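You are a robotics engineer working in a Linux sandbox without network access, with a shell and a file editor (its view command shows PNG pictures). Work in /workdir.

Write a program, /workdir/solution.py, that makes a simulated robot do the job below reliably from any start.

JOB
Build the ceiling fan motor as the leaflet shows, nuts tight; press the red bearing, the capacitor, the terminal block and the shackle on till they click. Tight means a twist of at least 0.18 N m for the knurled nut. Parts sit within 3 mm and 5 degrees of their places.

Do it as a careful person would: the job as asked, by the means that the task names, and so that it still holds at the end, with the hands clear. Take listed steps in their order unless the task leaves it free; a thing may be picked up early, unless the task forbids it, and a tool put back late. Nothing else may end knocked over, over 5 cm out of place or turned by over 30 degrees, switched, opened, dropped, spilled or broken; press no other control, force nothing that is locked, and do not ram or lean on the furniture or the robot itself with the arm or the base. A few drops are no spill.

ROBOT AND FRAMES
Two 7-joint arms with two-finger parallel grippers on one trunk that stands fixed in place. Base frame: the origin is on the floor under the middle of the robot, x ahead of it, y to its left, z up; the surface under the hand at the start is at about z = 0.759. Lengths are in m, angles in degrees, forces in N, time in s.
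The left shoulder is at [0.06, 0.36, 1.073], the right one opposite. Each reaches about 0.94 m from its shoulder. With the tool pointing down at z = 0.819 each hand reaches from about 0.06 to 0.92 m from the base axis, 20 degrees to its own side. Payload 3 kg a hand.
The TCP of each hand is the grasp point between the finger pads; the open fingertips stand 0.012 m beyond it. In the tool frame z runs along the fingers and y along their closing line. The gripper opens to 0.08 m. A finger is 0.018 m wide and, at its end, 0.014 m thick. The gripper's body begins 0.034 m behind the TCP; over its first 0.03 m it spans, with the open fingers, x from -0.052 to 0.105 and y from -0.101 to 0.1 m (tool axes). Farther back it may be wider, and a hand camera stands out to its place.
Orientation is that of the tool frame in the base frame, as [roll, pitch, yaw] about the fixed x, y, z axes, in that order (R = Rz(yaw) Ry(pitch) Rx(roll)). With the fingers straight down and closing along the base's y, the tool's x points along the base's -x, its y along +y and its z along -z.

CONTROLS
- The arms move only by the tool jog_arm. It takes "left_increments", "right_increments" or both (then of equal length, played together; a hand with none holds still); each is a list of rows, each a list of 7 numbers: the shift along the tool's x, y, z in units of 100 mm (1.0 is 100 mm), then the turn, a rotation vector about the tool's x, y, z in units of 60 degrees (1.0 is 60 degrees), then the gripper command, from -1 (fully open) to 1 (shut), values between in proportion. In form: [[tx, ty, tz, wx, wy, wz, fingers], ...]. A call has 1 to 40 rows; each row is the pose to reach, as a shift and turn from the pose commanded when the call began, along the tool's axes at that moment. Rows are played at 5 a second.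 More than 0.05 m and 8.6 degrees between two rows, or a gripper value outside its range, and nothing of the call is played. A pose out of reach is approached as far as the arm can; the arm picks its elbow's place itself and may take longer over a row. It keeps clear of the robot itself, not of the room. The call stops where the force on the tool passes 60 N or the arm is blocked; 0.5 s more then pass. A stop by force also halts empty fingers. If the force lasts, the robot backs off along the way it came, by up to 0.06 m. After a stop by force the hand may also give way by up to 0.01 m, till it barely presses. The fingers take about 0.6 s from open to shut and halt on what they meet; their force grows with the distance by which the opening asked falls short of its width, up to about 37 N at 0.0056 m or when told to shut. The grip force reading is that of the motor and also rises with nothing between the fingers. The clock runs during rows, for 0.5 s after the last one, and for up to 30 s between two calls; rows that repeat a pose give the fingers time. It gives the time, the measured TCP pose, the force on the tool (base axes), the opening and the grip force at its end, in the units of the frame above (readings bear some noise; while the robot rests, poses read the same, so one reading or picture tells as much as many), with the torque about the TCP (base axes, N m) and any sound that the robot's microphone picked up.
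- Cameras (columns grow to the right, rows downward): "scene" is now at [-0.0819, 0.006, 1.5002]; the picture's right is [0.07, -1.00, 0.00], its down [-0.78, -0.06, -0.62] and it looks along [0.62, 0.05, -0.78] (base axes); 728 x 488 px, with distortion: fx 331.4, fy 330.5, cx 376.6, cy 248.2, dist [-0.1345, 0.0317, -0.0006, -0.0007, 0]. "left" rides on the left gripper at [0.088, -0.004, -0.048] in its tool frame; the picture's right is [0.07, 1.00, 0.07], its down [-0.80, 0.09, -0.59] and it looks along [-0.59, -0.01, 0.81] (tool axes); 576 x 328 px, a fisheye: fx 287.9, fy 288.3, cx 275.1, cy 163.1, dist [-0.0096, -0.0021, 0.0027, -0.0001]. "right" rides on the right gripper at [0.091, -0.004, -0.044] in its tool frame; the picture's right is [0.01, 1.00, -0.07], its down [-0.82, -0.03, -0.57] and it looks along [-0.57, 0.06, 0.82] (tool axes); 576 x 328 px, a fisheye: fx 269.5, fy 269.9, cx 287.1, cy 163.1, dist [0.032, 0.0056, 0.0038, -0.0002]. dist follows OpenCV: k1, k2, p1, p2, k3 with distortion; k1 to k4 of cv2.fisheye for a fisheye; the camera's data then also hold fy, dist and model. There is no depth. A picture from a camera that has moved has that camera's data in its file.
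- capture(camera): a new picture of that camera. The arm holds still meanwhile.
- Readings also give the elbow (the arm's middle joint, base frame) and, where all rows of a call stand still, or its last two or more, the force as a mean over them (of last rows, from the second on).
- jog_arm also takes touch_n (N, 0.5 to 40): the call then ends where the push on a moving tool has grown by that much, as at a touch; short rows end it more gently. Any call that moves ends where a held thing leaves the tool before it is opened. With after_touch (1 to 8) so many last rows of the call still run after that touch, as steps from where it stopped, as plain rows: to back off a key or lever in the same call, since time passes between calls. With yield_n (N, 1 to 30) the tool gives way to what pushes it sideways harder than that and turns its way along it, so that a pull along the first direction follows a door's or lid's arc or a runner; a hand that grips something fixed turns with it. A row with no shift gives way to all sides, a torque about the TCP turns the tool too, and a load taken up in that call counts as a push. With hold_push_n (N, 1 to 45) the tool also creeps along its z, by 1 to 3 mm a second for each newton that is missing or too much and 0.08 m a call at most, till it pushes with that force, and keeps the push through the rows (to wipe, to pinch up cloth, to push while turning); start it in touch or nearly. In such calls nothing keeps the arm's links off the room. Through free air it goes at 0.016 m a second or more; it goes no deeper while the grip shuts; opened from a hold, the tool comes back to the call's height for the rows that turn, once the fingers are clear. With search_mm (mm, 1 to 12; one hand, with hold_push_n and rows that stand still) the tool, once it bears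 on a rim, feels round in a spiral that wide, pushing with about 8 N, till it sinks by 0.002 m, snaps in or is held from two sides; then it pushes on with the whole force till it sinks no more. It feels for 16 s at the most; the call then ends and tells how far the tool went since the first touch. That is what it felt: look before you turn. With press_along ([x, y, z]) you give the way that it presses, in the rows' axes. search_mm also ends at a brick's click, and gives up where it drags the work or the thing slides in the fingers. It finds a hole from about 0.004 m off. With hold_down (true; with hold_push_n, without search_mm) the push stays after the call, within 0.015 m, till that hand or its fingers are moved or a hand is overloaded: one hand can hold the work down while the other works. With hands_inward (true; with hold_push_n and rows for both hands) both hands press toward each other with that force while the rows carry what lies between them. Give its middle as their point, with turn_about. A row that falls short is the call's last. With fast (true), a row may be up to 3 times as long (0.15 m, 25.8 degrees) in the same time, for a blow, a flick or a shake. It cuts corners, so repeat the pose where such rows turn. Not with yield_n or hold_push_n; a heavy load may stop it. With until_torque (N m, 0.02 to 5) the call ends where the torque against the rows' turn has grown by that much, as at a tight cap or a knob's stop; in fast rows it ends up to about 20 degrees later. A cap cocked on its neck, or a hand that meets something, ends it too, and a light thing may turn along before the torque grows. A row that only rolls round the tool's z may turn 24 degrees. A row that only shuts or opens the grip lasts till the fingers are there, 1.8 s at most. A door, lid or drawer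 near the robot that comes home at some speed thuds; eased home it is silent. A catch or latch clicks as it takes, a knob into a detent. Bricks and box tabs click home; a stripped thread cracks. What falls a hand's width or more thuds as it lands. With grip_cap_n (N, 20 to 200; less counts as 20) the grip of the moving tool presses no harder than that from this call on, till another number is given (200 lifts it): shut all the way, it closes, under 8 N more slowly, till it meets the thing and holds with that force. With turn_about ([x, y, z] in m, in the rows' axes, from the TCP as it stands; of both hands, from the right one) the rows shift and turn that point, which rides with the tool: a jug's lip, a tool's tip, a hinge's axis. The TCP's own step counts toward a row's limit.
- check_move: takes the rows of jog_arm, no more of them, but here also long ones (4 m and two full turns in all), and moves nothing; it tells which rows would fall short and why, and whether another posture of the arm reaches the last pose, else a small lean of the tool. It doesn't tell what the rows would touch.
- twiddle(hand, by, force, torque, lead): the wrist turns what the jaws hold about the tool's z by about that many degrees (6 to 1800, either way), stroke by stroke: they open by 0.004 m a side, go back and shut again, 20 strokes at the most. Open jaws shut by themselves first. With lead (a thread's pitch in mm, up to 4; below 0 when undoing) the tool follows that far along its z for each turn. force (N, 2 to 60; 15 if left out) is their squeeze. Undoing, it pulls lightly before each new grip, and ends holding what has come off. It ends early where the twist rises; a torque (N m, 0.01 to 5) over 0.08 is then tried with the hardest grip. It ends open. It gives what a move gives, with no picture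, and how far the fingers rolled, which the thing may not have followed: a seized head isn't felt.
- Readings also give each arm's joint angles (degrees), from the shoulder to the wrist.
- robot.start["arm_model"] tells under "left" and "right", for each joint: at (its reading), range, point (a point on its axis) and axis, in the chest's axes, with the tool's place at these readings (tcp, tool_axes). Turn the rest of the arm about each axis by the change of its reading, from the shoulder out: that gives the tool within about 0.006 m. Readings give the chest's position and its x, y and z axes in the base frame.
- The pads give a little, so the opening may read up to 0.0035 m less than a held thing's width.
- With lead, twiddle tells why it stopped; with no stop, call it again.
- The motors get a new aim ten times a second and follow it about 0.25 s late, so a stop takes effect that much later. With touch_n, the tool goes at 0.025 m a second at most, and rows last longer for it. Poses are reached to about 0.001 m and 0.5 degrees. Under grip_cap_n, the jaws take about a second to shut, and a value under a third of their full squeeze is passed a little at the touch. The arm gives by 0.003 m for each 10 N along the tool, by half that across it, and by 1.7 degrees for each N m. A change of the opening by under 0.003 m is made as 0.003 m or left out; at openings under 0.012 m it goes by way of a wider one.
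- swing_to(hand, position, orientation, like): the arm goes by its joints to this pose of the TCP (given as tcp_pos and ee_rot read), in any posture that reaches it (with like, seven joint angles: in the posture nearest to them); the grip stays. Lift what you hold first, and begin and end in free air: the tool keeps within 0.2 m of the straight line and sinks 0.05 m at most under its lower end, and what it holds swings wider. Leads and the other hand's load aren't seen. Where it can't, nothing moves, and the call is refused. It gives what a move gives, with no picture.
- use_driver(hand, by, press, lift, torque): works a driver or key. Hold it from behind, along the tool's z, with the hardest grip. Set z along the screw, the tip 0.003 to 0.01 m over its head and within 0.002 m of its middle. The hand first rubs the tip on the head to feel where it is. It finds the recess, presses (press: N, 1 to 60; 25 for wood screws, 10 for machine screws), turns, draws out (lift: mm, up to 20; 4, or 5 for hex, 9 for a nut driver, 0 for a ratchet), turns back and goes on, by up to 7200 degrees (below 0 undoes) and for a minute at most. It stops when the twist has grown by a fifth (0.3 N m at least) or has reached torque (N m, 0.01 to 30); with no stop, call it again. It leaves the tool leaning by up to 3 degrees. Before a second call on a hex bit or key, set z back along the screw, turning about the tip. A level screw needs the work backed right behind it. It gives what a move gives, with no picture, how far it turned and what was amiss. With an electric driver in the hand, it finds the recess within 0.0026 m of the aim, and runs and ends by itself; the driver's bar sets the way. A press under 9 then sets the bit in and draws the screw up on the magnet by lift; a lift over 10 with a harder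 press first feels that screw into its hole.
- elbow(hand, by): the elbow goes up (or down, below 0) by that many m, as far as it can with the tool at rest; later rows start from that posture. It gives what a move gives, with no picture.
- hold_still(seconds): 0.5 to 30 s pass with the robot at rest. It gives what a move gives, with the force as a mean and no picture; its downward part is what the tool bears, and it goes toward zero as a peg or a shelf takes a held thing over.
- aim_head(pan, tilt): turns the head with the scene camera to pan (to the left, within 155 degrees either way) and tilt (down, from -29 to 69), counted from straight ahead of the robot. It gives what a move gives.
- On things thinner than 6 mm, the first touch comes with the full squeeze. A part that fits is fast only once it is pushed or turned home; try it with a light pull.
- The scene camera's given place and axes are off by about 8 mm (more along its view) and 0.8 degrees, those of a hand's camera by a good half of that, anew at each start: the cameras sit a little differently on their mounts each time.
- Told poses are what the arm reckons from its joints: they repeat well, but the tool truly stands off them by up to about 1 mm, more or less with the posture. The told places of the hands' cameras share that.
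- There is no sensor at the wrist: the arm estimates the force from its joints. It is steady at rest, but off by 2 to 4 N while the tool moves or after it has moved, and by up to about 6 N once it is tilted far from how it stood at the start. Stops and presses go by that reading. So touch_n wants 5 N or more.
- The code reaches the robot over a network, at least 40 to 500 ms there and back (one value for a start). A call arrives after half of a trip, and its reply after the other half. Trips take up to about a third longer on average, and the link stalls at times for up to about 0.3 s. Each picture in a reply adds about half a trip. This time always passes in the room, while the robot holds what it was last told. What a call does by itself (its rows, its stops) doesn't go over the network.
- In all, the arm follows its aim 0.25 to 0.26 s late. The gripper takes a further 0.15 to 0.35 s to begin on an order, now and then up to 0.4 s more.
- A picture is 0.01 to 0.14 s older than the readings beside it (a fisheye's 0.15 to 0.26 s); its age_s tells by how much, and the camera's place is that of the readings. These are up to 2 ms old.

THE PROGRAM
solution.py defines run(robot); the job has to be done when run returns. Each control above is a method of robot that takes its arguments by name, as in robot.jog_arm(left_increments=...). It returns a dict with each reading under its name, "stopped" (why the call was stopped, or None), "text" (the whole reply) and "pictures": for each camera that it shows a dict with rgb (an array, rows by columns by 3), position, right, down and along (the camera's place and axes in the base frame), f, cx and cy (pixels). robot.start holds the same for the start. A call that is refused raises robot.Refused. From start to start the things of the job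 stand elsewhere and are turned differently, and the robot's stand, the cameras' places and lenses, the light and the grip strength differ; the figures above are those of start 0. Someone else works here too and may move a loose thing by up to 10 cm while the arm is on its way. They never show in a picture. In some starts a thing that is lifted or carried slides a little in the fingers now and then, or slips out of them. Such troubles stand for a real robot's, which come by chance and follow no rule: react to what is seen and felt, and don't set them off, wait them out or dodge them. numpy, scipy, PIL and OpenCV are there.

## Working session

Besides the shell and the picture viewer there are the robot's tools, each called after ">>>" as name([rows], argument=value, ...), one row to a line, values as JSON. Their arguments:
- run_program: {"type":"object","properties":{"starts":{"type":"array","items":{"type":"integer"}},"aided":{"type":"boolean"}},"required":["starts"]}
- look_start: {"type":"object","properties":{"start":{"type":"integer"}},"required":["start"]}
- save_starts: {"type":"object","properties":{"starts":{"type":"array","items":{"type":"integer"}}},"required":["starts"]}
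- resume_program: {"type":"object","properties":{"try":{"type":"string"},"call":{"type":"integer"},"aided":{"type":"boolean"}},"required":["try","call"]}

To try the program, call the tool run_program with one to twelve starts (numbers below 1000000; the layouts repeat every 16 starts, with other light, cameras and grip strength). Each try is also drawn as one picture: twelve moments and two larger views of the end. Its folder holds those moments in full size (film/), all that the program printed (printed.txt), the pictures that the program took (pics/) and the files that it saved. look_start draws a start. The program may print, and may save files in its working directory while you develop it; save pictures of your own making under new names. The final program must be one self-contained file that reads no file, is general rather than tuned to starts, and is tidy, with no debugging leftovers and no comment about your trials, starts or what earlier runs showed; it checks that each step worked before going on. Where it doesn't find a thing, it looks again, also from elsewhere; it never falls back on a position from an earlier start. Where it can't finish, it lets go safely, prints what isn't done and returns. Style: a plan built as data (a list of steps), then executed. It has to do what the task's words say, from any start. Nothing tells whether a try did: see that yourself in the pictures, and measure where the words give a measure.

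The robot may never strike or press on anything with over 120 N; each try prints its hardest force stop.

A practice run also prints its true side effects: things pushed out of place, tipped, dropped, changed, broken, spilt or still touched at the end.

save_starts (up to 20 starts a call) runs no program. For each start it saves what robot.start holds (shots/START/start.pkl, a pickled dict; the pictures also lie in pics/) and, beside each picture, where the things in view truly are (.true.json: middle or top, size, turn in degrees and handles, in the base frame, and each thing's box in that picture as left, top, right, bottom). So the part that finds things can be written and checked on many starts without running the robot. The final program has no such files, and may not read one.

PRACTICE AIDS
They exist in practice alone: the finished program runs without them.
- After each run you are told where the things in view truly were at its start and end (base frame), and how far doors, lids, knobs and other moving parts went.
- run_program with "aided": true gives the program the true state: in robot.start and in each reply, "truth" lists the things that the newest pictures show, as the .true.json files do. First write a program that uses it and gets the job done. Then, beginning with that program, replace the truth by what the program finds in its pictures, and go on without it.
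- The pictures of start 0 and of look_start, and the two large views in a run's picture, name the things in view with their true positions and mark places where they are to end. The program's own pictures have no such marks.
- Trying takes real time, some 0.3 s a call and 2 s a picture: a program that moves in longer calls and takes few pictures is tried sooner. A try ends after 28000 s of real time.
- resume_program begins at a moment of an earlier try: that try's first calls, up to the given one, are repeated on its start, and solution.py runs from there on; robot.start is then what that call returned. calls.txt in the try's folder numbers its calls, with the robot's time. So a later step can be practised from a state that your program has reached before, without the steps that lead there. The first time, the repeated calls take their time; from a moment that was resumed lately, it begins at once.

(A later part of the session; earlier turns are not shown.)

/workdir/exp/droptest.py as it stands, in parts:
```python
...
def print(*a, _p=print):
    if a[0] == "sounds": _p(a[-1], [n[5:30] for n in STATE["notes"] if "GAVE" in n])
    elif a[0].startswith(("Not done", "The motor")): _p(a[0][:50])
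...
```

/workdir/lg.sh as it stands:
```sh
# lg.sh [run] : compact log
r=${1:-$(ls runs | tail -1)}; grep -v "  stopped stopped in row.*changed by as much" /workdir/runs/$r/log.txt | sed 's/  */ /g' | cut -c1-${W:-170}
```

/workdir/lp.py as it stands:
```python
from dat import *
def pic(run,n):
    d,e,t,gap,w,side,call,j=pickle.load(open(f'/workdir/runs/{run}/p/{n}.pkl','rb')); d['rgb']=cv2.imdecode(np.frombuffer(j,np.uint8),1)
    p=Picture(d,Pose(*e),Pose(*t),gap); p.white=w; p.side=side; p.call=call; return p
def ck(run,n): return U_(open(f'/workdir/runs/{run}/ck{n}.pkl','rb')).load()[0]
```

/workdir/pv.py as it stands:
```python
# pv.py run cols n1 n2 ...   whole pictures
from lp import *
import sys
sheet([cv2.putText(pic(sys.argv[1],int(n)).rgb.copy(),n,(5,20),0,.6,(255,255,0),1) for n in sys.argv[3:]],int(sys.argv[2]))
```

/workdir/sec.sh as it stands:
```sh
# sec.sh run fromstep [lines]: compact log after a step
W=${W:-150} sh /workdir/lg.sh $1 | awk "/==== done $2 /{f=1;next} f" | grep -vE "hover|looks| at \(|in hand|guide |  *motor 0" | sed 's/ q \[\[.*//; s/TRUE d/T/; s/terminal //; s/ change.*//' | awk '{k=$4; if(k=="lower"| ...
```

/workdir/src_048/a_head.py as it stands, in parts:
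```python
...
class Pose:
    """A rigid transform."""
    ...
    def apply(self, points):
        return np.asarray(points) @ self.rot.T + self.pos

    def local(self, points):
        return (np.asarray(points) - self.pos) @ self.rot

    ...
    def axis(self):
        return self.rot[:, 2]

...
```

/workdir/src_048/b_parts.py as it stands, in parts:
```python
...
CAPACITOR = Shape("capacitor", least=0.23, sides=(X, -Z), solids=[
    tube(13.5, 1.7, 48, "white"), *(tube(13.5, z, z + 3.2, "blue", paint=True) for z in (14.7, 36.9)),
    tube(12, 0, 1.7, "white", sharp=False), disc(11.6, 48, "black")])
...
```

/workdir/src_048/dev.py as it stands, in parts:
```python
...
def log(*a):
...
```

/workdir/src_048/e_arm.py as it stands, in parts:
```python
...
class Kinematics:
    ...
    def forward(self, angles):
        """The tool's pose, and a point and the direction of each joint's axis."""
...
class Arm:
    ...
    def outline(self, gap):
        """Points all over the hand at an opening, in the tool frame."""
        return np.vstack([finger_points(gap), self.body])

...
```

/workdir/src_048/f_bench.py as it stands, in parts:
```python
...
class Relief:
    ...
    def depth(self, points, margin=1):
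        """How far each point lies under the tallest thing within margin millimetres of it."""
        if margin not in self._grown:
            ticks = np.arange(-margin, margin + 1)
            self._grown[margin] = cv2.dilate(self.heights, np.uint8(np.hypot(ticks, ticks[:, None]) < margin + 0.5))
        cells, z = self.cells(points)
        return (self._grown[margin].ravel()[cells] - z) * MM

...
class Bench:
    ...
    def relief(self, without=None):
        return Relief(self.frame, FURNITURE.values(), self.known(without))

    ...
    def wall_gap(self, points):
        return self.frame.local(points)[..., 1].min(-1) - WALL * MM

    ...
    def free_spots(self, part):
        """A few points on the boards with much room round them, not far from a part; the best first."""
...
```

View /workdir/v/a.png

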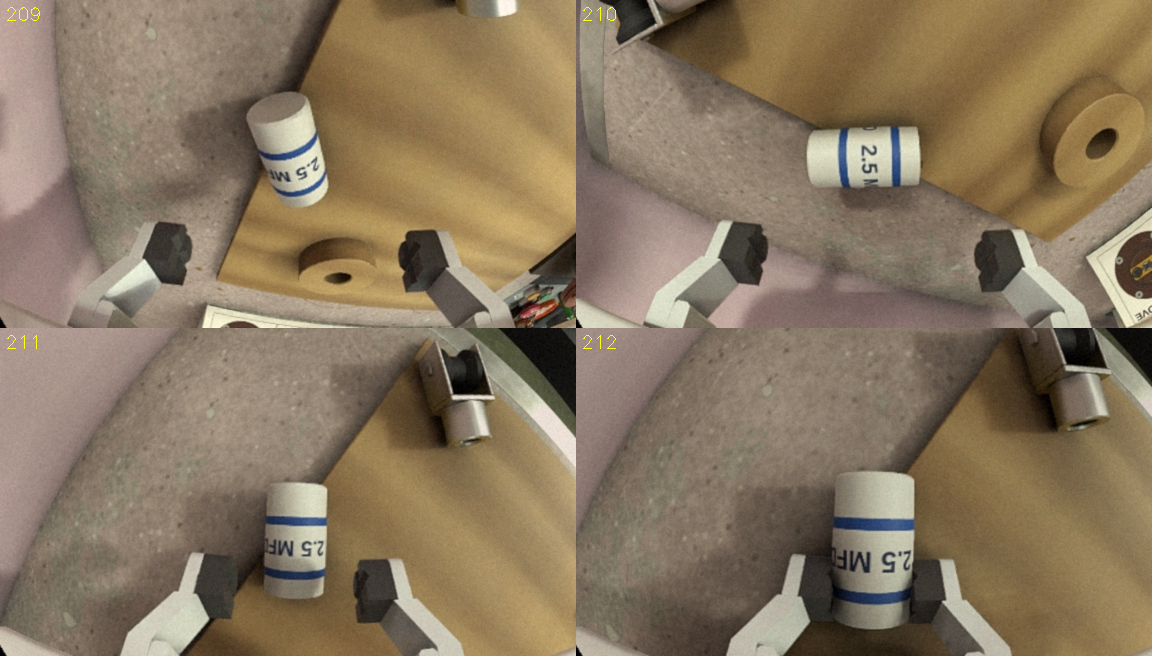

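```bash
cd /workdir; cat src/e_arm.py; cat > t79.py <<'E'
from lp import *
s=ck('048_start70',19)
a=s.arms[0]
pose,pts,*_=a.kinematics.forward(np.array([-43.0, 20.0, 29.0, 142.0, 55.0, 44.0, -148.0]))
print(pose.pos,pose.rot.round(2))
for p in pts: print(s.bench.frame.local(p).round(3), s.bench.wall_gap(p[None]))
h=pose.apply(a.outline(0.027))
print(s.bench.wall_gap(h), s.bench.relief().depth(h).max(), s.bench.frame.local(h).min(0),s.bench.frame.local(h).max(0))
E
python t79.py; grep -n "blocked" runs/048_start70/log.txt | grep stopped | grep -v TROUBLE | cut -c1-260; sed -n '1963,1970p' runs/048_start70/calls.txt | cut -c1-250; ls runs/048_start70/film
```

```text
# ------------------------------------------------------------------------- arms

DOWN = np.diag([-1.0, 1.0, -1.0])  # fingers down, the camera on the robot's side
WIDEST = 80 * MM
FINGERTIP = 12 * MM  # beyond the TCP
HALF_PAD = 9 * MM
HAND = [box((-18, 18), (-100, 100), (-40, -32.5)), box((-22, 26), (-103, 103), (-110, -40)),
        box((-54, -22), (-19, 19), (-83, -42)), tube(52, -270, -108)]


class Kinematics:
    """Forward and inverse kinematics of one arm, with its elbow kept upright."""
    FOLDED = 0.228  # the wrist stays this far from the plumb line of the shoulder

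    def __init__(self, model, chest):
        self.rest = np.array(model["at"])
        self.limits = np.array(model["range"])
        self.points = chest.apply(model["point"])
        self.axes = unit(np.array(model["axis"]) @ chest.rot.T)
        self.tool = chest @ Pose(model["tcp"], Rotation.from_matrix(np.transpose(model["tool_axes"])).as_matrix())
        self.shoulder = self.points[0]

    def forward(self, angles):
        """The tool's pose, and a point and the direction of each joint's axis."""
        moved, points, axes = Pose(), [], []
        for point, axis, change in zip(self.points, self.axes, angles - self.rest):
            points.append(moved.apply(point))
            axes.append(moved.rot @ axis)
            rot = turn(axis, change)
            moved = moved @ Pose(point - rot @ point, rot)
        return moved @ self.tool, np.array(points), np.array(axes)

    def sweep(self, first, last):
        """The tool's poses on the way from one set of joint angles to another."""
        count = int(np.abs((last - first) * (4, 4, 4, 4, 2, 2, 1)).max() / 4) + 3
        return [self.forward(angles)[0] for angles in np.linspace(first, last, count)]

    def guess(self, goal):
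        """Joint angles with the arm toward a pose and the tool turned as in it."""
        sense = np.sign(self.axes[0, 2])  # the two arms mirror each other
        angles = np.array([sense * heading(goal.pos - 0.2 * goal.axis - self.shoulder), 0, 0, 125, 0, 55, 0])
        axes = self.forward(angles)[2]
        angles[4] = turn_vector(turn_onto(axes[5], unit(np.cross(sense * axes[4], goal.axis)))) @ axes[4]
        angles[5] = angle_between(sense * axes[4], goal.axis)
        tool, _, axes = self.forward(angles)
        angles[6] = turn_vector(goal.rot @ tool.rot.T) @ axes[6]
        return angles

    def solve(self, goal, margin=10):
        """Joint angles for a tool pose, or None where it cannot be reached with ease."""
        angles, free = self.guess(goal), [0, 1, 3, 4, 5, 6]
        for _ in range(30):
            tool, points, axes = self.forward(angles)
            error = np.r_[goal.pos - tool.pos, 0.2 * cv2.Rodrigues(goal.rot @ tool.rot.T)[0].ravel()]
            if np.linalg.norm(error) < 0.3 * MM:
                angles[6] = self.limits[6].mean() + wrap(angles[6] - self.limits[6].mean())
                room = np.delete(np.minimum(angles - self.limits[:, 0], self.limits[:, 1] - angles), 3)
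                unfolded = np.linalg.norm((points[4] - self.shoulder)[:2]) - self.FOLDED
                easy = min(*room, angles[3] - 40, angles[5] - 5, unfolded / MM + 8) > margin
                return angles if easy else None
            jacobian = np.c_[np.cross(axes, tool.pos - points), 0.2 * axes][free].T
            step = np.degrees(np.linalg.solve(jacobian.T @ jacobian + 1e-5 * np.eye(6), jacobian.T @ error))
            angles[free] += step * min(1, 20 / np.abs(step).max())
        return None


class Arm:
    """One arm with its gripper and hand camera."""

    def __init__(self, robot, side):
        start = robot.start
        self.robot, self.side, self.rows_name = robot, side, f"{side}_increments"
        self.inward = 1 if side == "right" else -1
        chest = Pose(start["chest position"], np.transpose(start["chest axes"]))
        self.kinematics = Kinematics(start["arm_model"][side], chest)
        self.mount_error, self.tints, self.heard = Pose(), [], ""
        self._read(start)
        self.aim, self.opening = self.pose, WIDEST
        self.told_mount = self.pose.inverse() @ self.look().told
        camera = box((-14, 14), (-14, 14), (-31, -3)).moved(self.told_mount)
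        self.body = np.vstack([solid.surface(6 * MM) for solid in (*HAND, camera)])

    def _read(self, reply):
        def reading(name):
            return np.array(reply[f"{self.side}_{name}"], float)

        self.pose = Pose(reading("tcp_pos"), Rotation.from_euler("xyz", reading("ee_rot"), degrees=True).as_matrix())
        self.force, self.torque = reading("force"), reading("wrist_torque")
        self.gap, self.squeeze, self.angles = float(reading("finger_gap")), float(reading("grip_force")), reading("joint angles")
        self.stopped = reply["stopped"]
        self.heard += " ".join(line for line in reply["text"].splitlines() if "heard" in line)
        self.reply = reply  # DEV
        log_reply(self)  # DEV

    @property
    def mount(self):
        """The camera's pose in the tool frame."""
        return self.told_mount @ self.mount_error

    def outline(self, gap):
        """Points all over the hand at an opening, in the tool frame."""
        return np.vstack([finger_points(gap), self.body])

    def strain(self, tool):
        """A cost that grows as a tool pose departs from the arm's easiest."""
        out = tool.pos - self.kinematics.shoulder
        easiest = Pose(rot=turn(Z, heading(out) + 20 * self.inward) @ DOWN)
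        return (tool.offset(easiest)[1] / 70) ** 2 + 40 * max(0.0, np.linalg.norm(out[:2]) - 0.5)

    def look(self):
        data = self.robot.capture(camera=self.side)["pictures"][self.side]
        picture = Picture(data, self.mount_error, self.pose, self.gap)
        if self.gap > 0.9 * WIDEST or not self.tints:
            self.tints.append(picture.finger_tint)
        picture.white = np.median(self.tints, axis=0)
        log_picture(self, picture, data)  # DEV
        return picture

    def _rows(self, poses, openings):
        """As many of the poses as one call takes, as its rows."""
        rows = []
        for pose, opening in zip(poses[:40], openings):
            step = self.aim.inverse() @ pose
            swing = turn_vector(step.rot)
            if np.linalg.norm(swing) > 170:
                break
            rows.append(np.r_[step.pos * 10, swing / 60, np.clip(1 - 2 * opening / WIDEST, -1, 1)].round(3).tolist())
        return rows

    def can_follow(self, poses):
        rows = self._rows(poses[::-1][::len(poses) // 20 + 1][::-1], itertools.repeat(self.opening))
        reply = self.robot.check_move(**{self.rows_name: rows})
        if "short" in reply["text"]: log("check_move", reply["text"])  # DEV
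        return "short" not in reply["text"]

    def follow(self, poses, openings=None, **options):
        """Plays poses as rows, each with its opening if these are given; tells whether all were played."""
        openings = openings or [self.opening] * len(poses)
        while poses:
            rows = self._rows(poses, openings)
            self._read(self.robot.jog_arm(**{self.rows_name: rows}, **options))
            last, self.opening = np.array(rows[-1]), openings[len(rows) - 1]
            poses, openings = poses[len(rows):], openings[len(rows):]
            self.aim = self.aim @ Pose(last[:3] / 10, turn(last[3:6], 60))
            if self.stopped or not self.aim.near(self.pose, 22 * MM, 4):
                self.aim = self.pose.shifted(-0.3 * MM * self.force[2] * Z * (self.force[2] > 5))
                return False
        return True

    def move(self, goal, stride=40 * MM, **options):
        """Goes straight to a pose."""
        return self.follow(line(self.aim, goal, stride) + [goal], **options)

    def settle(self, goal, within=0.35 * MM):
        """Goes to a pose in free air; since the arm ends a little differently each time, until it is that close."""
        self.move(goal, 10 * MM)
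        for side in spokes(7)[3 * np.arange(7) % 7]:
            miss = self.pose.pos - goal.pos
            if np.linalg.norm(miss * (1, 1, 0.4)) < within:
                break
            self.aim = self.aim.shifted(0.5 * miss)
            self.follow([goal.shifted(1.5 * MM * side)] * 2 + [goal])

    def grip(self, opening):
        self.opening = opening
        self.follow([self.aim] * 2)

    def swing(self, goal, angles):
        """Goes to a pose by the joints, into the posture of those angles; tells whether it could."""
        euler = Rotation.from_matrix(goal.rot).as_euler("xyz", degrees=True)
        try:
            self._read(self.robot.swing_to(hand=self.side, position=goal.pos.tolist(),
                                           orientation=euler.tolist(), like=angles.tolist()))
        except self.robot.Refused:
            log("NOTE", "swing refused", sys.exc_info()[1])  # DEV
            return False
        self.aim = self.pose
        if np.abs(self.angles - angles)[[1, 3, 4, 5, 6]].max() > 8 or not self.pose.near(goal, 2 * MM, 1): log("NOTE", "swing off", (self.angles - angles) * MM, self.pose.offset(goal))  # DEV
        if self.stopped:
            raise Trouble(f"the {self.side} arm was stopped ({self.stopped})")
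        return True


@lru_cache(maxsize=64)
def finger_points(gap):
    return np.vstack([solid.surface(3 * MM) for solid in finger_solids(gap)])


def line(start, goal, stride, swing=7.5):
    """Evenly spaced poses from just after start to goal."""
    shift, spin = goal.pos - start.pos, turn_vector(goal.rot @ start.rot.T)
    count = int(max(1, np.ceil(np.linalg.norm(shift) / stride), np.ceil(np.linalg.norm(spin) / swing)))
    return [start.shifted(shift * k / count).turned(turn(spin, k / count)) for k in range(1, count + 1)]


def paced(path, stride):
    """Rows along a chain of poses, about a stride apart, that begin and end gently."""
    fine = [pose for a, b in zip(path, path[1:]) for pose in line(a, b, stride / 8, 1.0)]
    rows = [path[0]]
    for k, (pose, following) in enumerate(zip(fine, fine[1:])):
        share = min(1.0, 0.3 + min(k, len(fine) - k) / 20)
        if not rows[-1].near(following, share * stride, share * 8):
            rows.append(pose)
    return rows[1:] + [path[-1]] * 2


[ 0.48907103 -0.36548203  0.81945833] [[-0.06 -1.    0.07]
 [-0.7   0.09  0.7 ]
 [-0.71 -0.   -0.71]]
[-0.4   -0.341  0.265] 0.26030803284465037
[-0.4   -0.341  0.265] 0.26030803284465037
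[-0.329 -0.422  0.562] 0.17929726749609298
[-0.254 -0.446  0.537] 0.15491031022290153
[-0.037 -0.471  0.211] 0.13044231234234532
[-0.037 -0.471  0.211] 0.1304423123423452
[ 0.013 -0.457  0.082] 0.14405413208335843
-0.011265767183486264 0.007201642966532944 [-0.09306339 -0.61226577 -0.03054489] [ 0.12502017 -0.36771776  0.23929596]
384:1171 1969 p212   stopped stopped in row 18 (right hand): the arm was blocked; the commanded pose is now the measured one (491.0 -363.8 819.8) (1.6 -1.1 0.7)
395:1197 2011 p216   stopped stopped in row 20 (right hand): the arm was blocked (hand on something outside); the commanded pose is now the measured one (489.2 -363.9 818.4) (-1.7 -1.8 -1.7)
406:1224 2054 p220   stopped stopped in row 19 (right hand): the arm was blocked (hand on something outside); the commanded pose is now the measured one (487.4 -352.1 818.4) (-0.1 -1.6 -2.5)
417:1252 2097 p224   stopped stopped in row 20 (right hand): the arm was blocked (hand on something outside); the commanded pose is now the measured one (488.4 -352.5 818.1) (-1.4 -2.3 -1.3)
428:1278 2137 p228   stopped stopped in row 20 (right hand): the arm was blocked (hand on something outside); the commanded pose is now the measured one (489.1 -365.0 818.5) (1.9 -3.4 0.8)
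439:1306 2180 p232   stopped stopped in row 19 (right hand): the arm was blocked; the commanded pose is now the measured one (491.6 -364.3 819.0) (0.0 -1.3 -2.9)
00_0s.png
01_55s.png
02_110s.png
03_212s.png
04_329s.png
05_531s.png
06_811s.png
07_1001s.png
08_1237s.png
09_1527s.png
10_1881s.png
11_2203s.png
```

```bash
cd /workdir; cat > t79.py <<'E'
from lp import *
import re
s=ck('048_start70',19)
a=s.arms[0]
cap=[p for p in s.bench.parts if p.shape is CAPACITOR][0]
rel=s.bench.relief(without=cap)
L=open('runs/048_start70/log.txt').read().split('\n')
for k,l in enumerate(L):
    if 'blocked' in l and 'TROUBLE' not in l:
        q=eval(re.findall(r'\[[^\]]*\]',L[k+1])[1]); pos=np.array(re.findall(r'\(([-\d. ]*)\)',L[k+1])[0].split(),float)*1e-3
        pose=a.kinematics.forward(np.array(q))[0]; pose=Pose(pos,pose.rot)
        h=pose.apply(a.outline(0.027))
        print(q,pos,pose.axis.round(2),round(s.bench.wall_gap(h),4), round(rel.depth(h).max(),4))
print(list(s.bench.free_spots(cap)))
E
python t79.py; grep -n "1171\.\|1170\.\|1169\.\|1224\." runs/048_start70/calls.txt | cut -c1-300; tail -3 runs/048_start70/calls.txt
```

```text
[-43.0, 20.0, 29.0, 142.0, 55.0, 44.0, -148.0] [ 0.491  -0.3638  0.8198] [ 0.07  0.7  -0.71] -0.0098 -0.0208
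[-43.0, 20.0, 29.0, 142.0, 54.0, 44.0, -148.0] [ 0.4892 -0.3639  0.8184] [ 0.06  0.7  -0.71] -0.0092 -0.02
[-43.0, 20.0, 31.0, 142.0, 55.0, 43.0, -147.0] [ 0.4874 -0.3521  0.8184] [ 0.06  0.7  -0.71] 0.0027 -0.0164
[-42.0, 20.0, 30.0, 142.0, 55.0, 44.0, -147.0] [ 0.4884 -0.3525  0.8181] [ 0.05  0.71 -0.7 ] 0.0001 -0.0153
[-43.0, 21.0, 29.0, 142.0, 53.0, 44.0, -147.0] [ 0.4891 -0.365   0.8185] [ 0.04  0.7  -0.71] -0.0117 -0.0199
[-43.0, 20.0, 30.0, 142.0, 54.0, 44.0, -147.0] [ 0.4916 -0.3643  0.819 ] [ 0.05  0.7  -0.71] -0.0108 -0.0202
[array([ 0.49391147, -0.37757355,  0.7659    ]), array([ 0.49579706, -0.24175586,  0.7659    ]), array([ 0.43192203, -0.30823879,  0.7659    ])]
800:800 1224.8 s jog_arm
1320 2201.4 s jog_arm
1321 2202.2 s swing_to
1322 2203.2 s jog_arm
```

View /workdir/runs/048_start70/film/11_2203s.png

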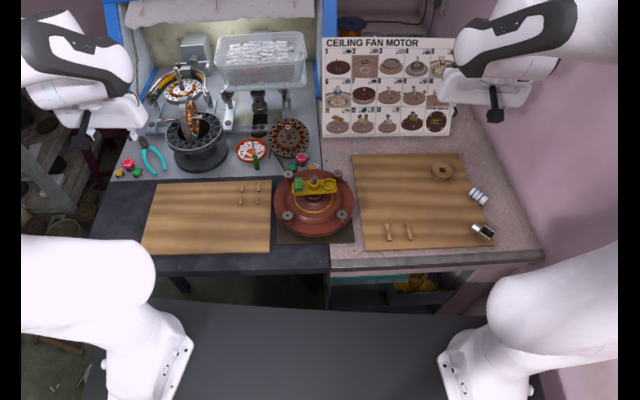

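```bash
cd /workdir; grep -nE "nut" runs/048_start73/log.txt | sed 's/  */ /g' | cut -c1-190 | head -32; python pv.py 048_start73 2 135 136 137 138
```

```text
18: 124 197 p33 found nut (378.6 49.4 779.5) tilt 0.00 [0.2, 0.62, 0.51, 0.44, 0.45, 0.1, 0.23, 0.16, 0.38]
19: 124 197 p33 found nut (424.0 225.4 788.5) tilt 0.00 [0.2, 0.62, 0.51, 0.44, 0.45, 0.1, 0.23, 0.16, 0.38]
20: 124 197 p33 found nut (518.3 196.3 788.5) tilt 0.00 [0.2, 0.62, 0.51, 0.44, 0.45, 0.1, 0.23, 0.16, 0.38]
21: 124 197 p33 found nut (501.6 143.0 788.5) tilt 0.00 [0.2, 0.62, 0.51, 0.44, 0.45, 0.1, 0.23, 0.16, 0.38]
169: 533 970 p113 examine nut 0.50 (424.4 225.6 788.5) tilt 0.00 yaw 3.22 change (0.4 0.2 0.0)
170: 533 970 p113 plan nut left cost 9.64 pitch 15.00 open 42.00 yaws -55.53 -55.50 tilts 15.00 15.00 rise 0.00
180: 559 1015 p118 ==== done 12 put on nut 1 q [[-3, -3, -1, 130, 0, 52, -4], [39, 33, 2, 95, -1, 52, -84]]
181: 567 1031 p120 examine nut 0.42 (378.5 49.5 779.5) tilt 0.00 yaw 2.70 change (-0.1 0.1 -0.0)
182: 567 1031 p120 plan nut left cost 0.11 pitch 0.00 open 42.00 yaws -45.53 -45.28 tilts 0.00 0.00 rise 0.00
192: 594 1075 p125 ==== done 13 put on nut 2 q [[-3, -3, -1, 130, 0, 52, -4], [39, 3, -2, 142, 0, 36, 71]]
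193: 601 1087 p127 examine nut 0.43 (502.3 142.9 788.5) tilt 0.00 yaw 0.62 change (0.6 -0.0 0.0)
194: 601 1087 p127 missing nut [np.float64(0.015394387242558177), np.float64(0.0)]
195: 601 1087 p127 found nut (473.8 154.9 788.6) tilt 64.66 [0.32, 0.43, 0.29, 0.07, 0.12, 0.26]
196: 601 1087 p127 plan nut right cost 20.42 pitch 30.00 open 42.00 yaws -235.53 -245.11 tilts 30.00 30.00 rise 0.00
207: 635 1144 p134 ==== done 14 put on nut 3 q [[37, 32, 0, 97, 1, 51, 22], [-6, 5, -2, 121, 0, 55, -9]]
208: 643 1160 p136 examine nut 0.33 (473.9 154.5 788.2) tilt 62.09 yaw 80.35 change (0.1 -0.4 -0.4)
209: 643 1160 p136 plan nut right cost 26.72 pitch 60.00 open 42.00 yaws -265.97 -235.94 tilts 5.60 60.00 rise 1.47
211: 648 1172 p137 TROUBLE put on nut 4 the nut has moved ['attempt', 'do', 'fetch', 'move', 'take']
212: 657 1190 p139 examine nut 0.32 (474.4 153.9 787.9) tilt 61.74 yaw 53.86 change (0.4 -0.6 -0.3)
213: 657 1190 p139 plan nut right cost 32.88 pitch 60.00 open 42.00 yaws -262.83 -233.11 tilts 7.29 60.00 rise 1.47
215: 662 1204 p140 TROUBLE put on nut 4 the nut has moved ['attempt', 'do', 'fetch', 'move', 'take']
216: 671 1219 p142 examine nut 0.33 (474.2 153.8 787.9) tilt 61.36 yaw 99.66 change (-0.2 -0.1 -0.0)
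217: 671 1219 p142 plan nut right cost 38.67 pitch 60.00 open 42.00 yaws -258.79 -232.59 tilts 2.50 60.00 rise 1.47
219: 676 1231 p143 TROUBLE put on nut 4 the nut has moved ['attempt', 'do', 'fetch', 'move', 'take']
220: 685 1249 p145 examine nut 0.32 (474.0 154.4 788.5) tilt 60.86 yaw 82.18 change (-0.2 0.6 0.6)
221: 685 1249 p145 plan nut right cost 44.56 pitch 60.00 open 42.00 yaws -260.23 -236.76 tilts 2.95 60.00 rise 1.47
223: 690 1262 p146 TROUBLE put on nut 4 the nut has moved ['attempt', 'do', 'fetch', 'move', 'take']
224: 699 1278 p148 examine nut 0.34 (474.2 153.6 787.7) tilt 62.00 yaw 99.39 change (0.2 -0.8 -0.7)
225: 699 1278 p148 plan nut right cost 50.72 pitch 60.00 open 42.00 yaws -264.39 -236.99 tilts 6.43 60.00 rise 1.47
227: 704 1291 p149 TROUBLE put on nut 4 the nut has moved ['attempt', 'do', 'fetch', 'move', 'take']
228: 713 1307 p151 examine nut 0.32 (474.2 154.5 788.3) tilt 61.89 yaw 6.92 change (0.1 0.8 0.5)
229: 713 1307 p151 plan nut right cost 56.69 pitch 60.00 open 42.00 yaws -257.15 -233.52 tilts 2.29 60.00 rise 1.47
```

View /workdir/v/a.png

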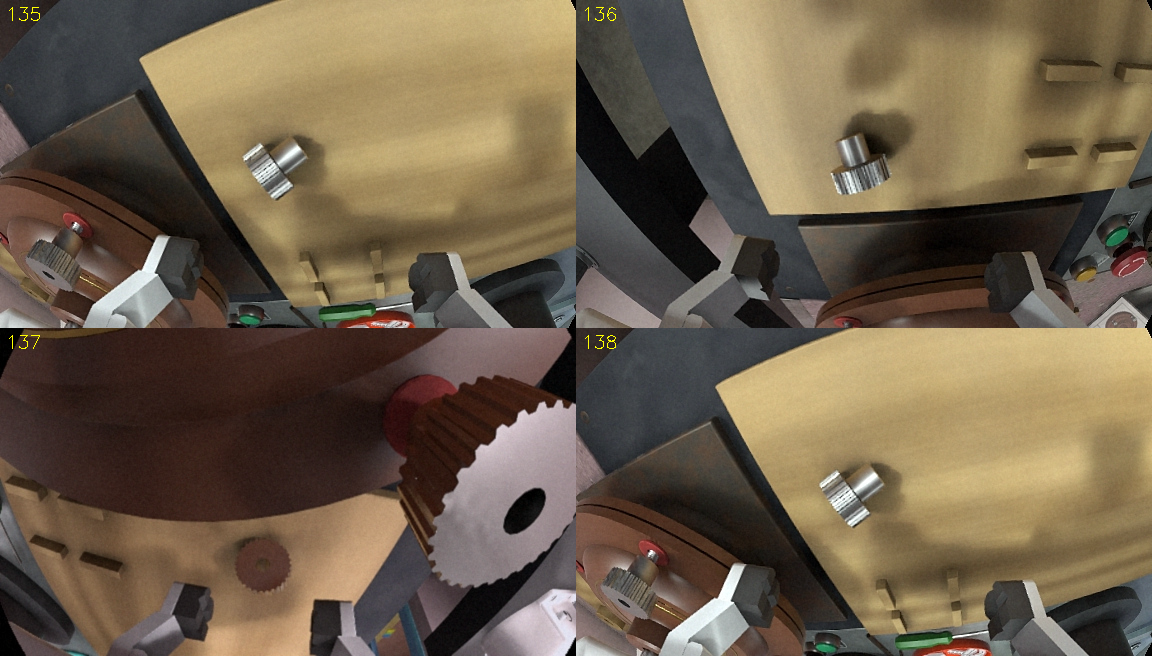

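```bash
cd /workdir; W=170 sh sec.sh 048_start77 6 95
```

```text
 405 654 p82 examine upper cover 0.63 (399.7 368.3 791.3) tilt 0.00 yaw 8.33
 405 654 p82 plan upper cover left cost 7.87 pitch 45.00 open 63.00 yaws -36.67 -42.28 tilts 45.00 45.00 rise 0.00
 416 675 p85 down (-0.2 0.1 -0.6) (0.3 1.1 0.9) None
 417 678 p85 gripped True 44.50 46.00 (-0.5 -0.0 -0.9) 41.70
 428 700 p87 lower 7 (0.1 0.1 65.6) F (0.3 1.0 -3.2) 
 430 703 p87 lower 7 (-0.4 0.4 65.6) F (0.9 1.7 -2.1) 
 432 712 p87 lower 7 (1.4 -1.2 23.1) F (3.4 -1.5 -5.6) 
  ...21  471 779 p87 lower 7 (-1.6 1.2 2.1) F (0.5 1.3 -4.3) 
 472 781 p87 unload (-0.3 1.8 -4.1) (397.1 370.5 774.5)
 474 784 p87 TROUBLE put on the upper cover the upper cover did not go in ['attempt', 'do', 'fetch', 'move', 'insert']
 481 793 p89 examine upper cover 0.64 (393.0 373.5 791.3) tilt 0.00 yaw 8.05
 481 793 p89 plan upper cover left cost 8.21 pitch 45.00 open 63.00 yaws -66.95 -72.19 tilts 45.00 45.00 rise 0.00
 492 811 p92 down (-0.3 -0.6 0.5) (-0.9 2.3 1.0) None
 493 814 p92 gripped True 44.50 46.00 (-0.2 -0.7 0.6) 42.40
 498 821 p94 SLID 0.77 (-0.4 0.0 0.4) 0.00 0.77
 508 847 p94 lower 7 (0.9 0.2 0.9) F (-0.4 -0.4 0.9) 
 509 848 p94 unload (-0.1 0.7 -2.9) (438.9 20.1 816.2)
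 519 863 p96 inspect 0.53 0.51 (0.2 -0.8 -0.9) tilt 0.22 yaw 0.33 
 519 863 p96 ==== done 7 put on the upper cover
 526 874 p98 examine washer 0.69 (510.5 188.9 779.8) tilt 0.00 yaw -2.26
 526 874 p98 plan washer left cost 18.30 pitch 0.00 open 35.00 yaws -57.11 -67.22 tilts 0.00 0.00 rise 11.92
 532 884 p99 down (-0.3 -0.1 -0.5) (-0.1 0.3 0.6) None
 533 886 p99 gripped True 29.80 18.00 (-0.3 -0.0 -0.4) 42.30
 535 888 p99 TROUBLE put on washer 1 the fingers missed the washer ['attempt', 'do', 'fetch', 'move', 'take']
 544 902 p101 examine washer 0.67 (512.8 190.5 779.5) tilt 0.00 yaw -0.22
 544 902 p101 plan washer left cost 20.60 pitch 0.00 open 35.00 yaws -317.11 -27.22 tilts 0.00 0.00 rise 8.92
 550 913 p102 down (-0.2 -0.5 -0.0) (-2.0 -0.1 -0.5) None
 551 915 p102 gripped True 15.60 18.00 (-0.0 -0.3 0.9) 42.00
 559 926 p104 lower 7 (0.1 -0.3 10.1) F (0.6 0.1 0.2) 
 561 930 p104 lower 7 (-0.3 0.1 10.2) F (1.2 -0.2 1.3) 
 563 933 p104 lower 7 (0.5 -0.1 10.3) F (0.2 -0.2 -0.4) 
  ...21  602 1001 p104 lower 7 (-0.6 0.2 1.9) F (-1.8 1.2 4.7) 
 603 1003 p104 unload (1.1 0.4 2.2) (511.7 190.7 779.4)
 605 1006 p104 TROUBLE put on washer 1 the washer did not go in ['attempt', 'do', 'fetch', 'move', 'insert']
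 613 1020 p106 examine washer 0.69 (507.2 186.4 779.1) tilt 0.00 yaw -1.17
 613 1020 p106 plan washer left cost 21.57 pitch 0.00 open 35.00 yaws -147.11 -97.22 tilts 0.00 0.00 rise 11.92
 627 1043 p109 down (-0.0 -0.0 0.1) (-1.5 -0.6 -0.1) None
 628 1044 p109 gripped True 16.00 18.00 (0.1 -0.1 0.5) 42.60
 636 1056 p111 lower 7 (0.3 -0.1 -0.3) F (-0.9 -0.2 -0.8) 
 637 1057 p111 unload (-0.9 -0.3 -0.8) (507.0 -42.7 832.9)
 646 1069 p113 inspect 0.54 0.54 (-0.2 -0.2 -0.4) tilt 4.04 yaw -0.29 
 646 1069 p113 ==== done 8 put on washer 1
 653 1080 p115 examine washer 0.71 (501.8 231.1 780.1) tilt 0.00 yaw -5.15
 653 1080 p115 plan washer left cost 2.34 pitch 0.00 open 35.00 yaws -357.11 -37.65 tilts 0.00 0.00 rise 6.62
 659 1093 p116 down (0.1 0.4 0.0) (0.5 -0.1 -0.3) None
 660 1094 p116 gripped True 16.50 18.00 (0.1 0.4 0.1) 42.00
 669 1106 p118 lower 7 (0.4 -0.3 12.9) F (-0.2 -0.2 0.4) 
 671 1109 p118 lower 7 (-0.3 0.1 12.7) F (-1.0 0.7 0.5) 
 673 1114 p118 lower 7 (-0.3 -0.1 -0.4) F (-0.7 0.8 -0.9) 
 674 1115 p118 unload (-0.7 0.7 -0.9) (370.6 81.8 827.6)
 683 1126 p120 inspect 0.61 0.62 (-0.6 -1.3 -0.3) tilt 5.54 yaw -1.03 
 683 1126 p120 ==== done 9 put on washer 2
 690 1136 p122 examine washer 0.70 (451.5 184.7 779.8) tilt 0.00 yaw -2.29
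 690 1136 p122 missing nut [np.float64(0.06085463045746057), np.float64(0.06643649259850286)]
 690 1136 p122 found nut (382.6 218.6 783.8) tilt 0.00 [0.46, 0.41, 0.0, 0.0, 0.25, 0.17]
 690 1136 p122 plan washer left cost 14.84 pitch 0.00 open 35.00 yaws -67.11 -67.32 tilts 0.00 0.00 rise 11.92
 697 1151 p123 down (0.1 -0.1 0.4) (-1.6 1.4 2.2) None
 698 1152 p123 gripped True 16.10 18.00 (-0.3 -0.5 0.5) 41.80
 712 1170 p125 lower 7 (0.7 -0.6 6.5) F (-0.2 0.4 -0.8) 
 714 1174 p125 lower 7 (0.1 0.3 7.2) F (-0.3 0.9 -1.2) 
 716 1177 p125 lower 7 (0.1 -0.1 6.9) F (-0.3 0.6 -0.6) 
  ...21  755 1245 p125 lower 7 (1.1 0.3 2.1) F (-1.7 2.2 4.7) 
 756 1246 p125 unload (0.9 1.4 -0.7) (453.3 185.6 779.6)
 758 1249 p125 TROUBLE put on washer 3 the washer did not go in ['attempt', 'do', 'fetch', 'move', 'insert']
 765 1258 p127 examine washer 0.69 (452.0 187.9 779.8) tilt 0.00 yaw -4.15
 765 1258 p127 plan washer left cost 15.55 pitch 0.00 open 35.00 yaws -97.11 -117.32 tilts 0.00 0.00 rise 5.92
 777 1278 p130 down (-0.0 -0.7 0.6) (-1.2 0.9 2.6) None
 778 1280 p130 gripped True 16.00 18.00 (0.8 -1.1 0.6) 42.00
 787 1293 p132 lower 7 (0.1 -0.2 0.2) F (-0.2 0.3 -0.7) 
 788 1294 p132 unload (-0.2 0.3 -0.7) (500.3 88.1 827.6)
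 797 1306 p134 inspect 0.57 0.56 (-0.2 -0.2 0.2) tilt 4.23 yaw 0.60 
 797 1306 p134 ==== done 10 put on washer 3
 804 1316 p136 examine washer 0.25 (467.2 226.9 774.8) tilt 28.38 yaw 2.26
 804 1316 p136 TROUBLE put on washer 4 there is no way to grip the washer ['attempt', 'do', 'fetch', 'hindrance']
 811 1355 p138 examine washer 0.32 (469.5 225.6 774.8) tilt 33.41 yaw 2.37
 811 1355 p138 TROUBLE put on washer 4 there is no way to grip the washer ['attempt', 'do', 'fetch', 'hindrance']
 818 1394 p140 examine washer 0.49 (466.3 226.2 778.0) tilt 42.45 yaw 3.53
 818 1394 p140 plan washer left cost 21.91 pitch 42.45 open 35.00 yaws -266.28 -135.00 tilts 0.00 42.45 rise 0.86
 824 1411 p141 down (-0.1 -0.2 0.1) (-1.1 0.6 -1.4) touch
 825 1413 p141 stopped stopped in row 9 (left hand): the held thing left the tool; the commanded pose is now the measured one (466.2 220.9 791.5) (-1.3 0.7 -1.6)
 825 1413 p141 shut (-0.3 -0.3 0.4) (-1.3 0.7 -1.6) 15.60 37.90
 825 1413 p141 gripped True 15.60 18.00 (-0.3 -0.3 0.4) 37.90
 831 1427 p142 lower 7 (-0.0 -0.1 1.0) F (-1.4 1.1 1.1) 
 832 1428 p142 unload (-1.3 1.1 -1.2) (484.1 301.6 772.8)
 842 1445 p144 examine washer 0.78 (484.6 302.8 773.3) tilt 0.00 yaw 0.51
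 842 1445 p144 plan washer left cost 43.00 pitch 0.00 open 35.00 yaws -17.11 -17.25 tilts 0.00 0.00 rise 10.22
 849 1460 p145 down (0.2 -0.0 -1.5) (0.0 -0.5 3.0) None
 850 1463 p145 shut (0.1 -0.3 -1.3) (0.3 -0.6 0.6) 16.90 20.30
 850 1463 p145 gripped True 16.90 18.00 (0.1 -0.3 -1.3) 20.30
 864 1485 p147 lower 7 (0.4 -0.1 2.5) F (-2.2 1.8 3.1) 
 865 1486 p147 unload (-1.2 0.5 -1.4) (376.9 -48.4 834.0)
 874 1498 p149 inspect 0.61 0.61 (0.3 -0.3 0.5) tilt 19.76 yaw -0.56 
 874 1498 p149 ==== done 11 put on washer 4
 881 1509 p151 examine nut 0.53 (297.4 101.9 774.8) tilt 0.00 yaw 3.15
 881 1509 p151 plan nut right cost 3.57 pitch 0.00 open 42.00 yaws -247.11 -256.84 tilts 0.00 0.00 rise 0.00
```

```bash
cd /workdir; sed 's/  */ /g' runs/048_start77/log.txt | awk '$1>=405 && $1<=470' | grep -vE "lower" | cut -c1-170 | head -32; python pv.py 048_start77 3 86 87 99 103 104 125
```

```text
 405 654 p82 examine upper cover 0.63 (399.7 368.3 791.3) tilt 0.00 yaw 8.33 change (0.4 0.2 0.0)
 405 654 p82 plan upper cover left cost 7.87 pitch 45.00 open 63.00 yaws -36.67 -42.28 tilts 45.00 45.00 rise 0.00
 411 663 p84 motor 0.60 0.18 (438.9 19.7 814.3) 2.81
 411 663 p84 guide stator (0.8 0.2 0.0) 0.15
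 414 671 p85 hover 0.64 (0.2 -0.1 0.0) 0.02 (0.2 -0.2 0.0)
 416 675 p85 down (-0.2 0.1 -0.6) (0.3 1.1 0.9) None
 417 678 p85 gripped True 44.50 46.00 (-0.5 -0.0 -0.9) 41.70
 422 687 p87 in hand 0.71 (0.0 0.0 0.0) 0.00 0.71
 428 700 p87 at (0.1 0.1 65.6)
 430 703 p87 at (-0.8 0.6 65.6)
 432 712 p87 at (1.5 -1.6 23.1)
 434 715 p87 at (1.0 -0.7 23.6)
 436 718 p87 at (-0.4 -0.3 23.4)
 438 722 p87 at (-0.1 -0.7 23.2)
 440 725 p87 at (0.7 0.2 23.0)
 442 728 p87 at (0.0 -0.6 23.4)
 444 732 p87 at (0.1 -0.3 23.1)
 446 735 p87 at (0.0 -1.1 23.1)
 448 738 p87 at (0.9 -0.4 23.1)
 450 742 p87 at (1.0 -0.3 23.1)
 452 745 p87 at (1.0 -0.7 23.7)
 454 748 p87 at (-0.2 -0.3 23.0)
 456 751 p87 at (1.0 0.3 23.2)
 458 754 p87 at (0.4 0.6 23.4)
 460 758 p87 at (-0.4 -0.5 23.1)
 462 761 p87 at (0.4 -0.0 23.4)
 464 764 p87 at (0.4 -1.3 23.0)
 466 767 p87 at (0.5 -1.6 23.1)
```

View /workdir/v/a.png

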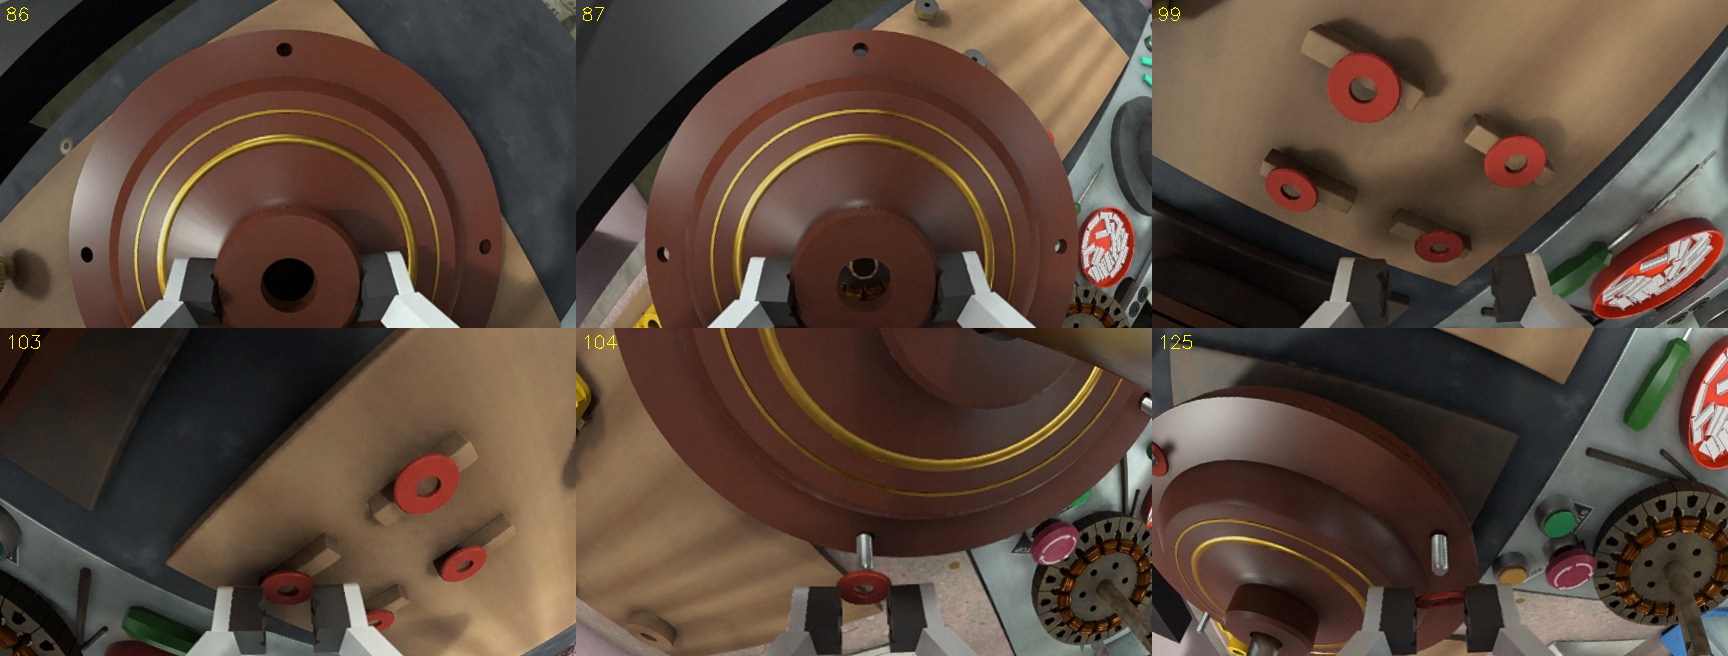

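```bash
cd /workdir; for s in 75 69 76; do echo == $s; grep -E "TROUBLE" runs/048_start$s/log.txt | sed 's/  */ /g' | cut -c1-150; done; echo; W=160 sh sec.sh 048_start75 19 30;  W=160 sh sec.sh 048_start77 19 22
```

```text
== 75
 146 276 p38 TROUBLE press in the red bearing the red bearing has moved ['attempt', 'do', 'fetch', 'move', 'take']
 496 936 p95 TROUBLE put on washer 1 the washer did not go in ['attempt', 'do', 'fetch', 'move', 'insert']
1281 2642 p211 TROUBLE press on the capacitor the capacitor did not go in ['attempt', 'do', 'fetch', 'move', 'insert']
== 69
 229 313 p54 TROUBLE stand the stator in the bearing the right arm did not get through (stopped in row 4 (right hand): the held thing left the tool; t
 461 694 p104 TROUBLE put on washer 2 the washer slipped out ['attempt', 'do', 'fetch', 'move', 'insert', 'carry']
 488 735 p112 TROUBLE put on washer 2 the washer has moved ['attempt', 'do', 'fetch', 'move', 'take']
 591 883 p132 TROUBLE put on washer 4 the right arm did not get through (stopped in row 15 (right hand): the held thing left the tool; the commanded p
 636 957 p141 TROUBLE put on washer 4 the left arm did not get through (stopped in row 21 (left hand): the held thing left the tool; the commanded pos
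== 76
 593 893 p120 TROUBLE put on nut 1 the nut has shifted in the fingers ['attempt', 'do', 'fetch', 'move', 'insert', 'check']

1198 2466 p204 examine capacitor 0.55 (503.7 -339.5 783.3) tilt 90.00 yaw -156.98
1198 2466 p204 plan capacitor right cost 17.77 pitch 60.00 open 44.00 yaws -246.98 -310.00 tilts 30.00 60.00 rise 0.00
1203 2480 p205 down (0.1 -0.3 0.4) (2.6 -0.4 -1.4) None
1204 2482 p205 gripped True 25.50 27.00 (-0.0 -0.3 0.4) 47.80
1209 2493 p206 lower 7 (0.2 0.7 2.4) F (2.8 -1.2 -0.2) heard: snap
1210 2495 p206 unload (2.5 -1.3 -0.5) (503.0 -342.5 770.2)
1220 2512 p208 examine capacitor 0.62 (502.8 -342.2 795.0) tilt 0.00 yaw -6.94
1220 2512 p208 plan capacitor right cost 5.56 pitch 0.00 open 44.00 yaws -305.44 -306.91 tilts 0.00 0.00 rise 0.00
1225 2525 p209 down (-0.2 0.0 -0.3) (2.6 -0.9 -2.5) None
1226 2528 p209 gripped True 26.60 27.00 (-0.3 0.0 -0.3) 48.00
1235 2544 p211 lower 20 (0.9 -0.3 6.6) F (1.2 -3.2 10.1) 
1237 2548 p211 lower 20 (0.7 -0.0 6.7) F (1.8 -3.8 8.3) 
1239 2552 p211 lower 20 (0.9 0.3 6.5) F (1.5 -2.4 8.8) 
  ...21 1278 2637 p211 lower 7 (-1.2 0.5 1.6) F (1.2 -0.6 4.3) 
1279 2638 p211 unload (2.7 -0.7 -1.0) (500.2 -341.7 770.6)
1281 2642 p211 TROUBLE press on the capacitor the capacitor did not go in ['attempt', 'do', 'fetch', 'move', 'insert']
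1289 2653 p213 examine capacitor 0.61 (500.7 -341.4 793.8) tilt 0.00 yaw -7.11
1289 2653 p213 plan capacitor right cost 5.89 pitch 0.00 open 44.00 yaws -335.44 -306.91 tilts 0.00 0.00 rise 0.00
1295 2665 p215 carrier 0.51 (0.1 0.5 1.0) yaw 0.82 lean 0.00 
1300 2676 p216 down (0.2 0.5 -0.0) (1.3 -1.3 0.0) None
1301 2678 p216 gripped True 26.90 27.00 (0.3 0.5 -0.0) 48.00
1311 2696 p218 lower 20 (0.8 -0.4 5.5) F (1.4 -3.3 9.9) 
1313 2700 p218 lower 20 (0.7 0.0 5.6) F (0.8 -4.0 10.7) 
1315 2704 p218 lower 20 (0.7 0.6 5.6) F (0.9 -2.2 9.4) 
  ...17 1336 2746 p218 press 28.30 0.14 (-2.3 -3.7) (3.0 -0.9) (0.1 0.7 -10.0) 
1337 2747 p218 ~ ['heard: snap']
1337 2747 p218 press 26.80 -2.86 (-1.3 -4.9) (3.6 -0.7) (0.1 0.7 -10.0) heard: snap
1338 2750 p218 unload (1.5 -1.9 4.0) (597.8 -18.6 867.6)
1339 2751 p218 unload (2.6 -0.8 0.7) (597.7 -18.6 867.9)
1349 2767 p220 carrier 0.37 (-0.0 0.0 -0.2) yaw 5.69 lean 3.00 
1418 2613 p236 examine capacitor 0.51 (435.6 -386.5 785.8) tilt 90.00 yaw -106.39
1418 2613 p236 plan capacitor right cost 26.41 pitch 90.00 open 38.00 yaws -16.39 -90.00 tilts 10.00 10.00 rise 0.00
1424 2653 p237 down (-0.4 0.6 -0.1) (0.8 -0.3 1.9) None
1425 2654 p237 gripped True 25.60 27.00 (-0.5 0.6 -0.1) 41.70
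1429 2660 p238 TROUBLE press on the capacitor the capacitor slipped out ['attempt', 'do', 'fetch', 'move', 'put_down', 'carry']
1437 2671 p240 carrier 0.50 (-0.1 -0.1 -0.2) yaw 0.24 lean 3.00 
1437 2671 p240 inspect 0.03 0.04 (-3.0 -4.0 0.0) tilt 12.72 yaw -0.85 
1437 2671 p240 carrier 0.50 (0.2 0.1 -0.2) yaw 0.27 lean 3.00 
1446 2689 p243 rummaged capacitor 0.42 (498.2 -303.3 786.4) 90.00 20
1452 2714 p245 examine capacitor 0.58 (498.3 -303.0 785.7) tilt 90.00 yaw -179.85
1452 2714 p245 plan capacitor right cost 21.28 pitch 31.00 open 44.00 yaws -269.85 -270.00 tilts 59.00 31.00 rise 0.00
1459 2728 p246 down (0.2 0.1 0.2) (5.2 -0.1 1.3) None
1460 2730 p246 gripped True 25.10 27.00 (0.2 0.2 0.4) 42.00
1465 2740 p247 lower 7 (0.0 -0.4 2.2) F (-1.1 -0.4 0.2) heard: snap
1466 2741 p247 unload (-0.8 -0.2 0.2) (500.1 -303.6 772.5)
1476 2756 p249 examine capacitor 0.60 (499.8 -303.7 796.3) tilt 0.00 yaw 6.29
1476 2756 p249 plan capacitor right cost 0.76 pitch 0.00 open 44.00 yaws -297.11 -297.57 tilts 0.00 0.00 rise 0.00
1481 2768 p250 down (-0.3 0.5 0.8) (0.4 1.5 0.8) None
1482 2769 p250 gripped True 27.00 27.00 (-0.3 0.5 0.5) 41.80
1492 2784 p252 lower 20 (0.6 -0.1 1.0) F (0.7 -1.5 3.3) 
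1493 2786 p252 ~ ['heard: snap']
1493 2786 p252 lower 20 (0.7 -0.1 5.0) F (0.3 -0.8 11.8) heard: snap
```

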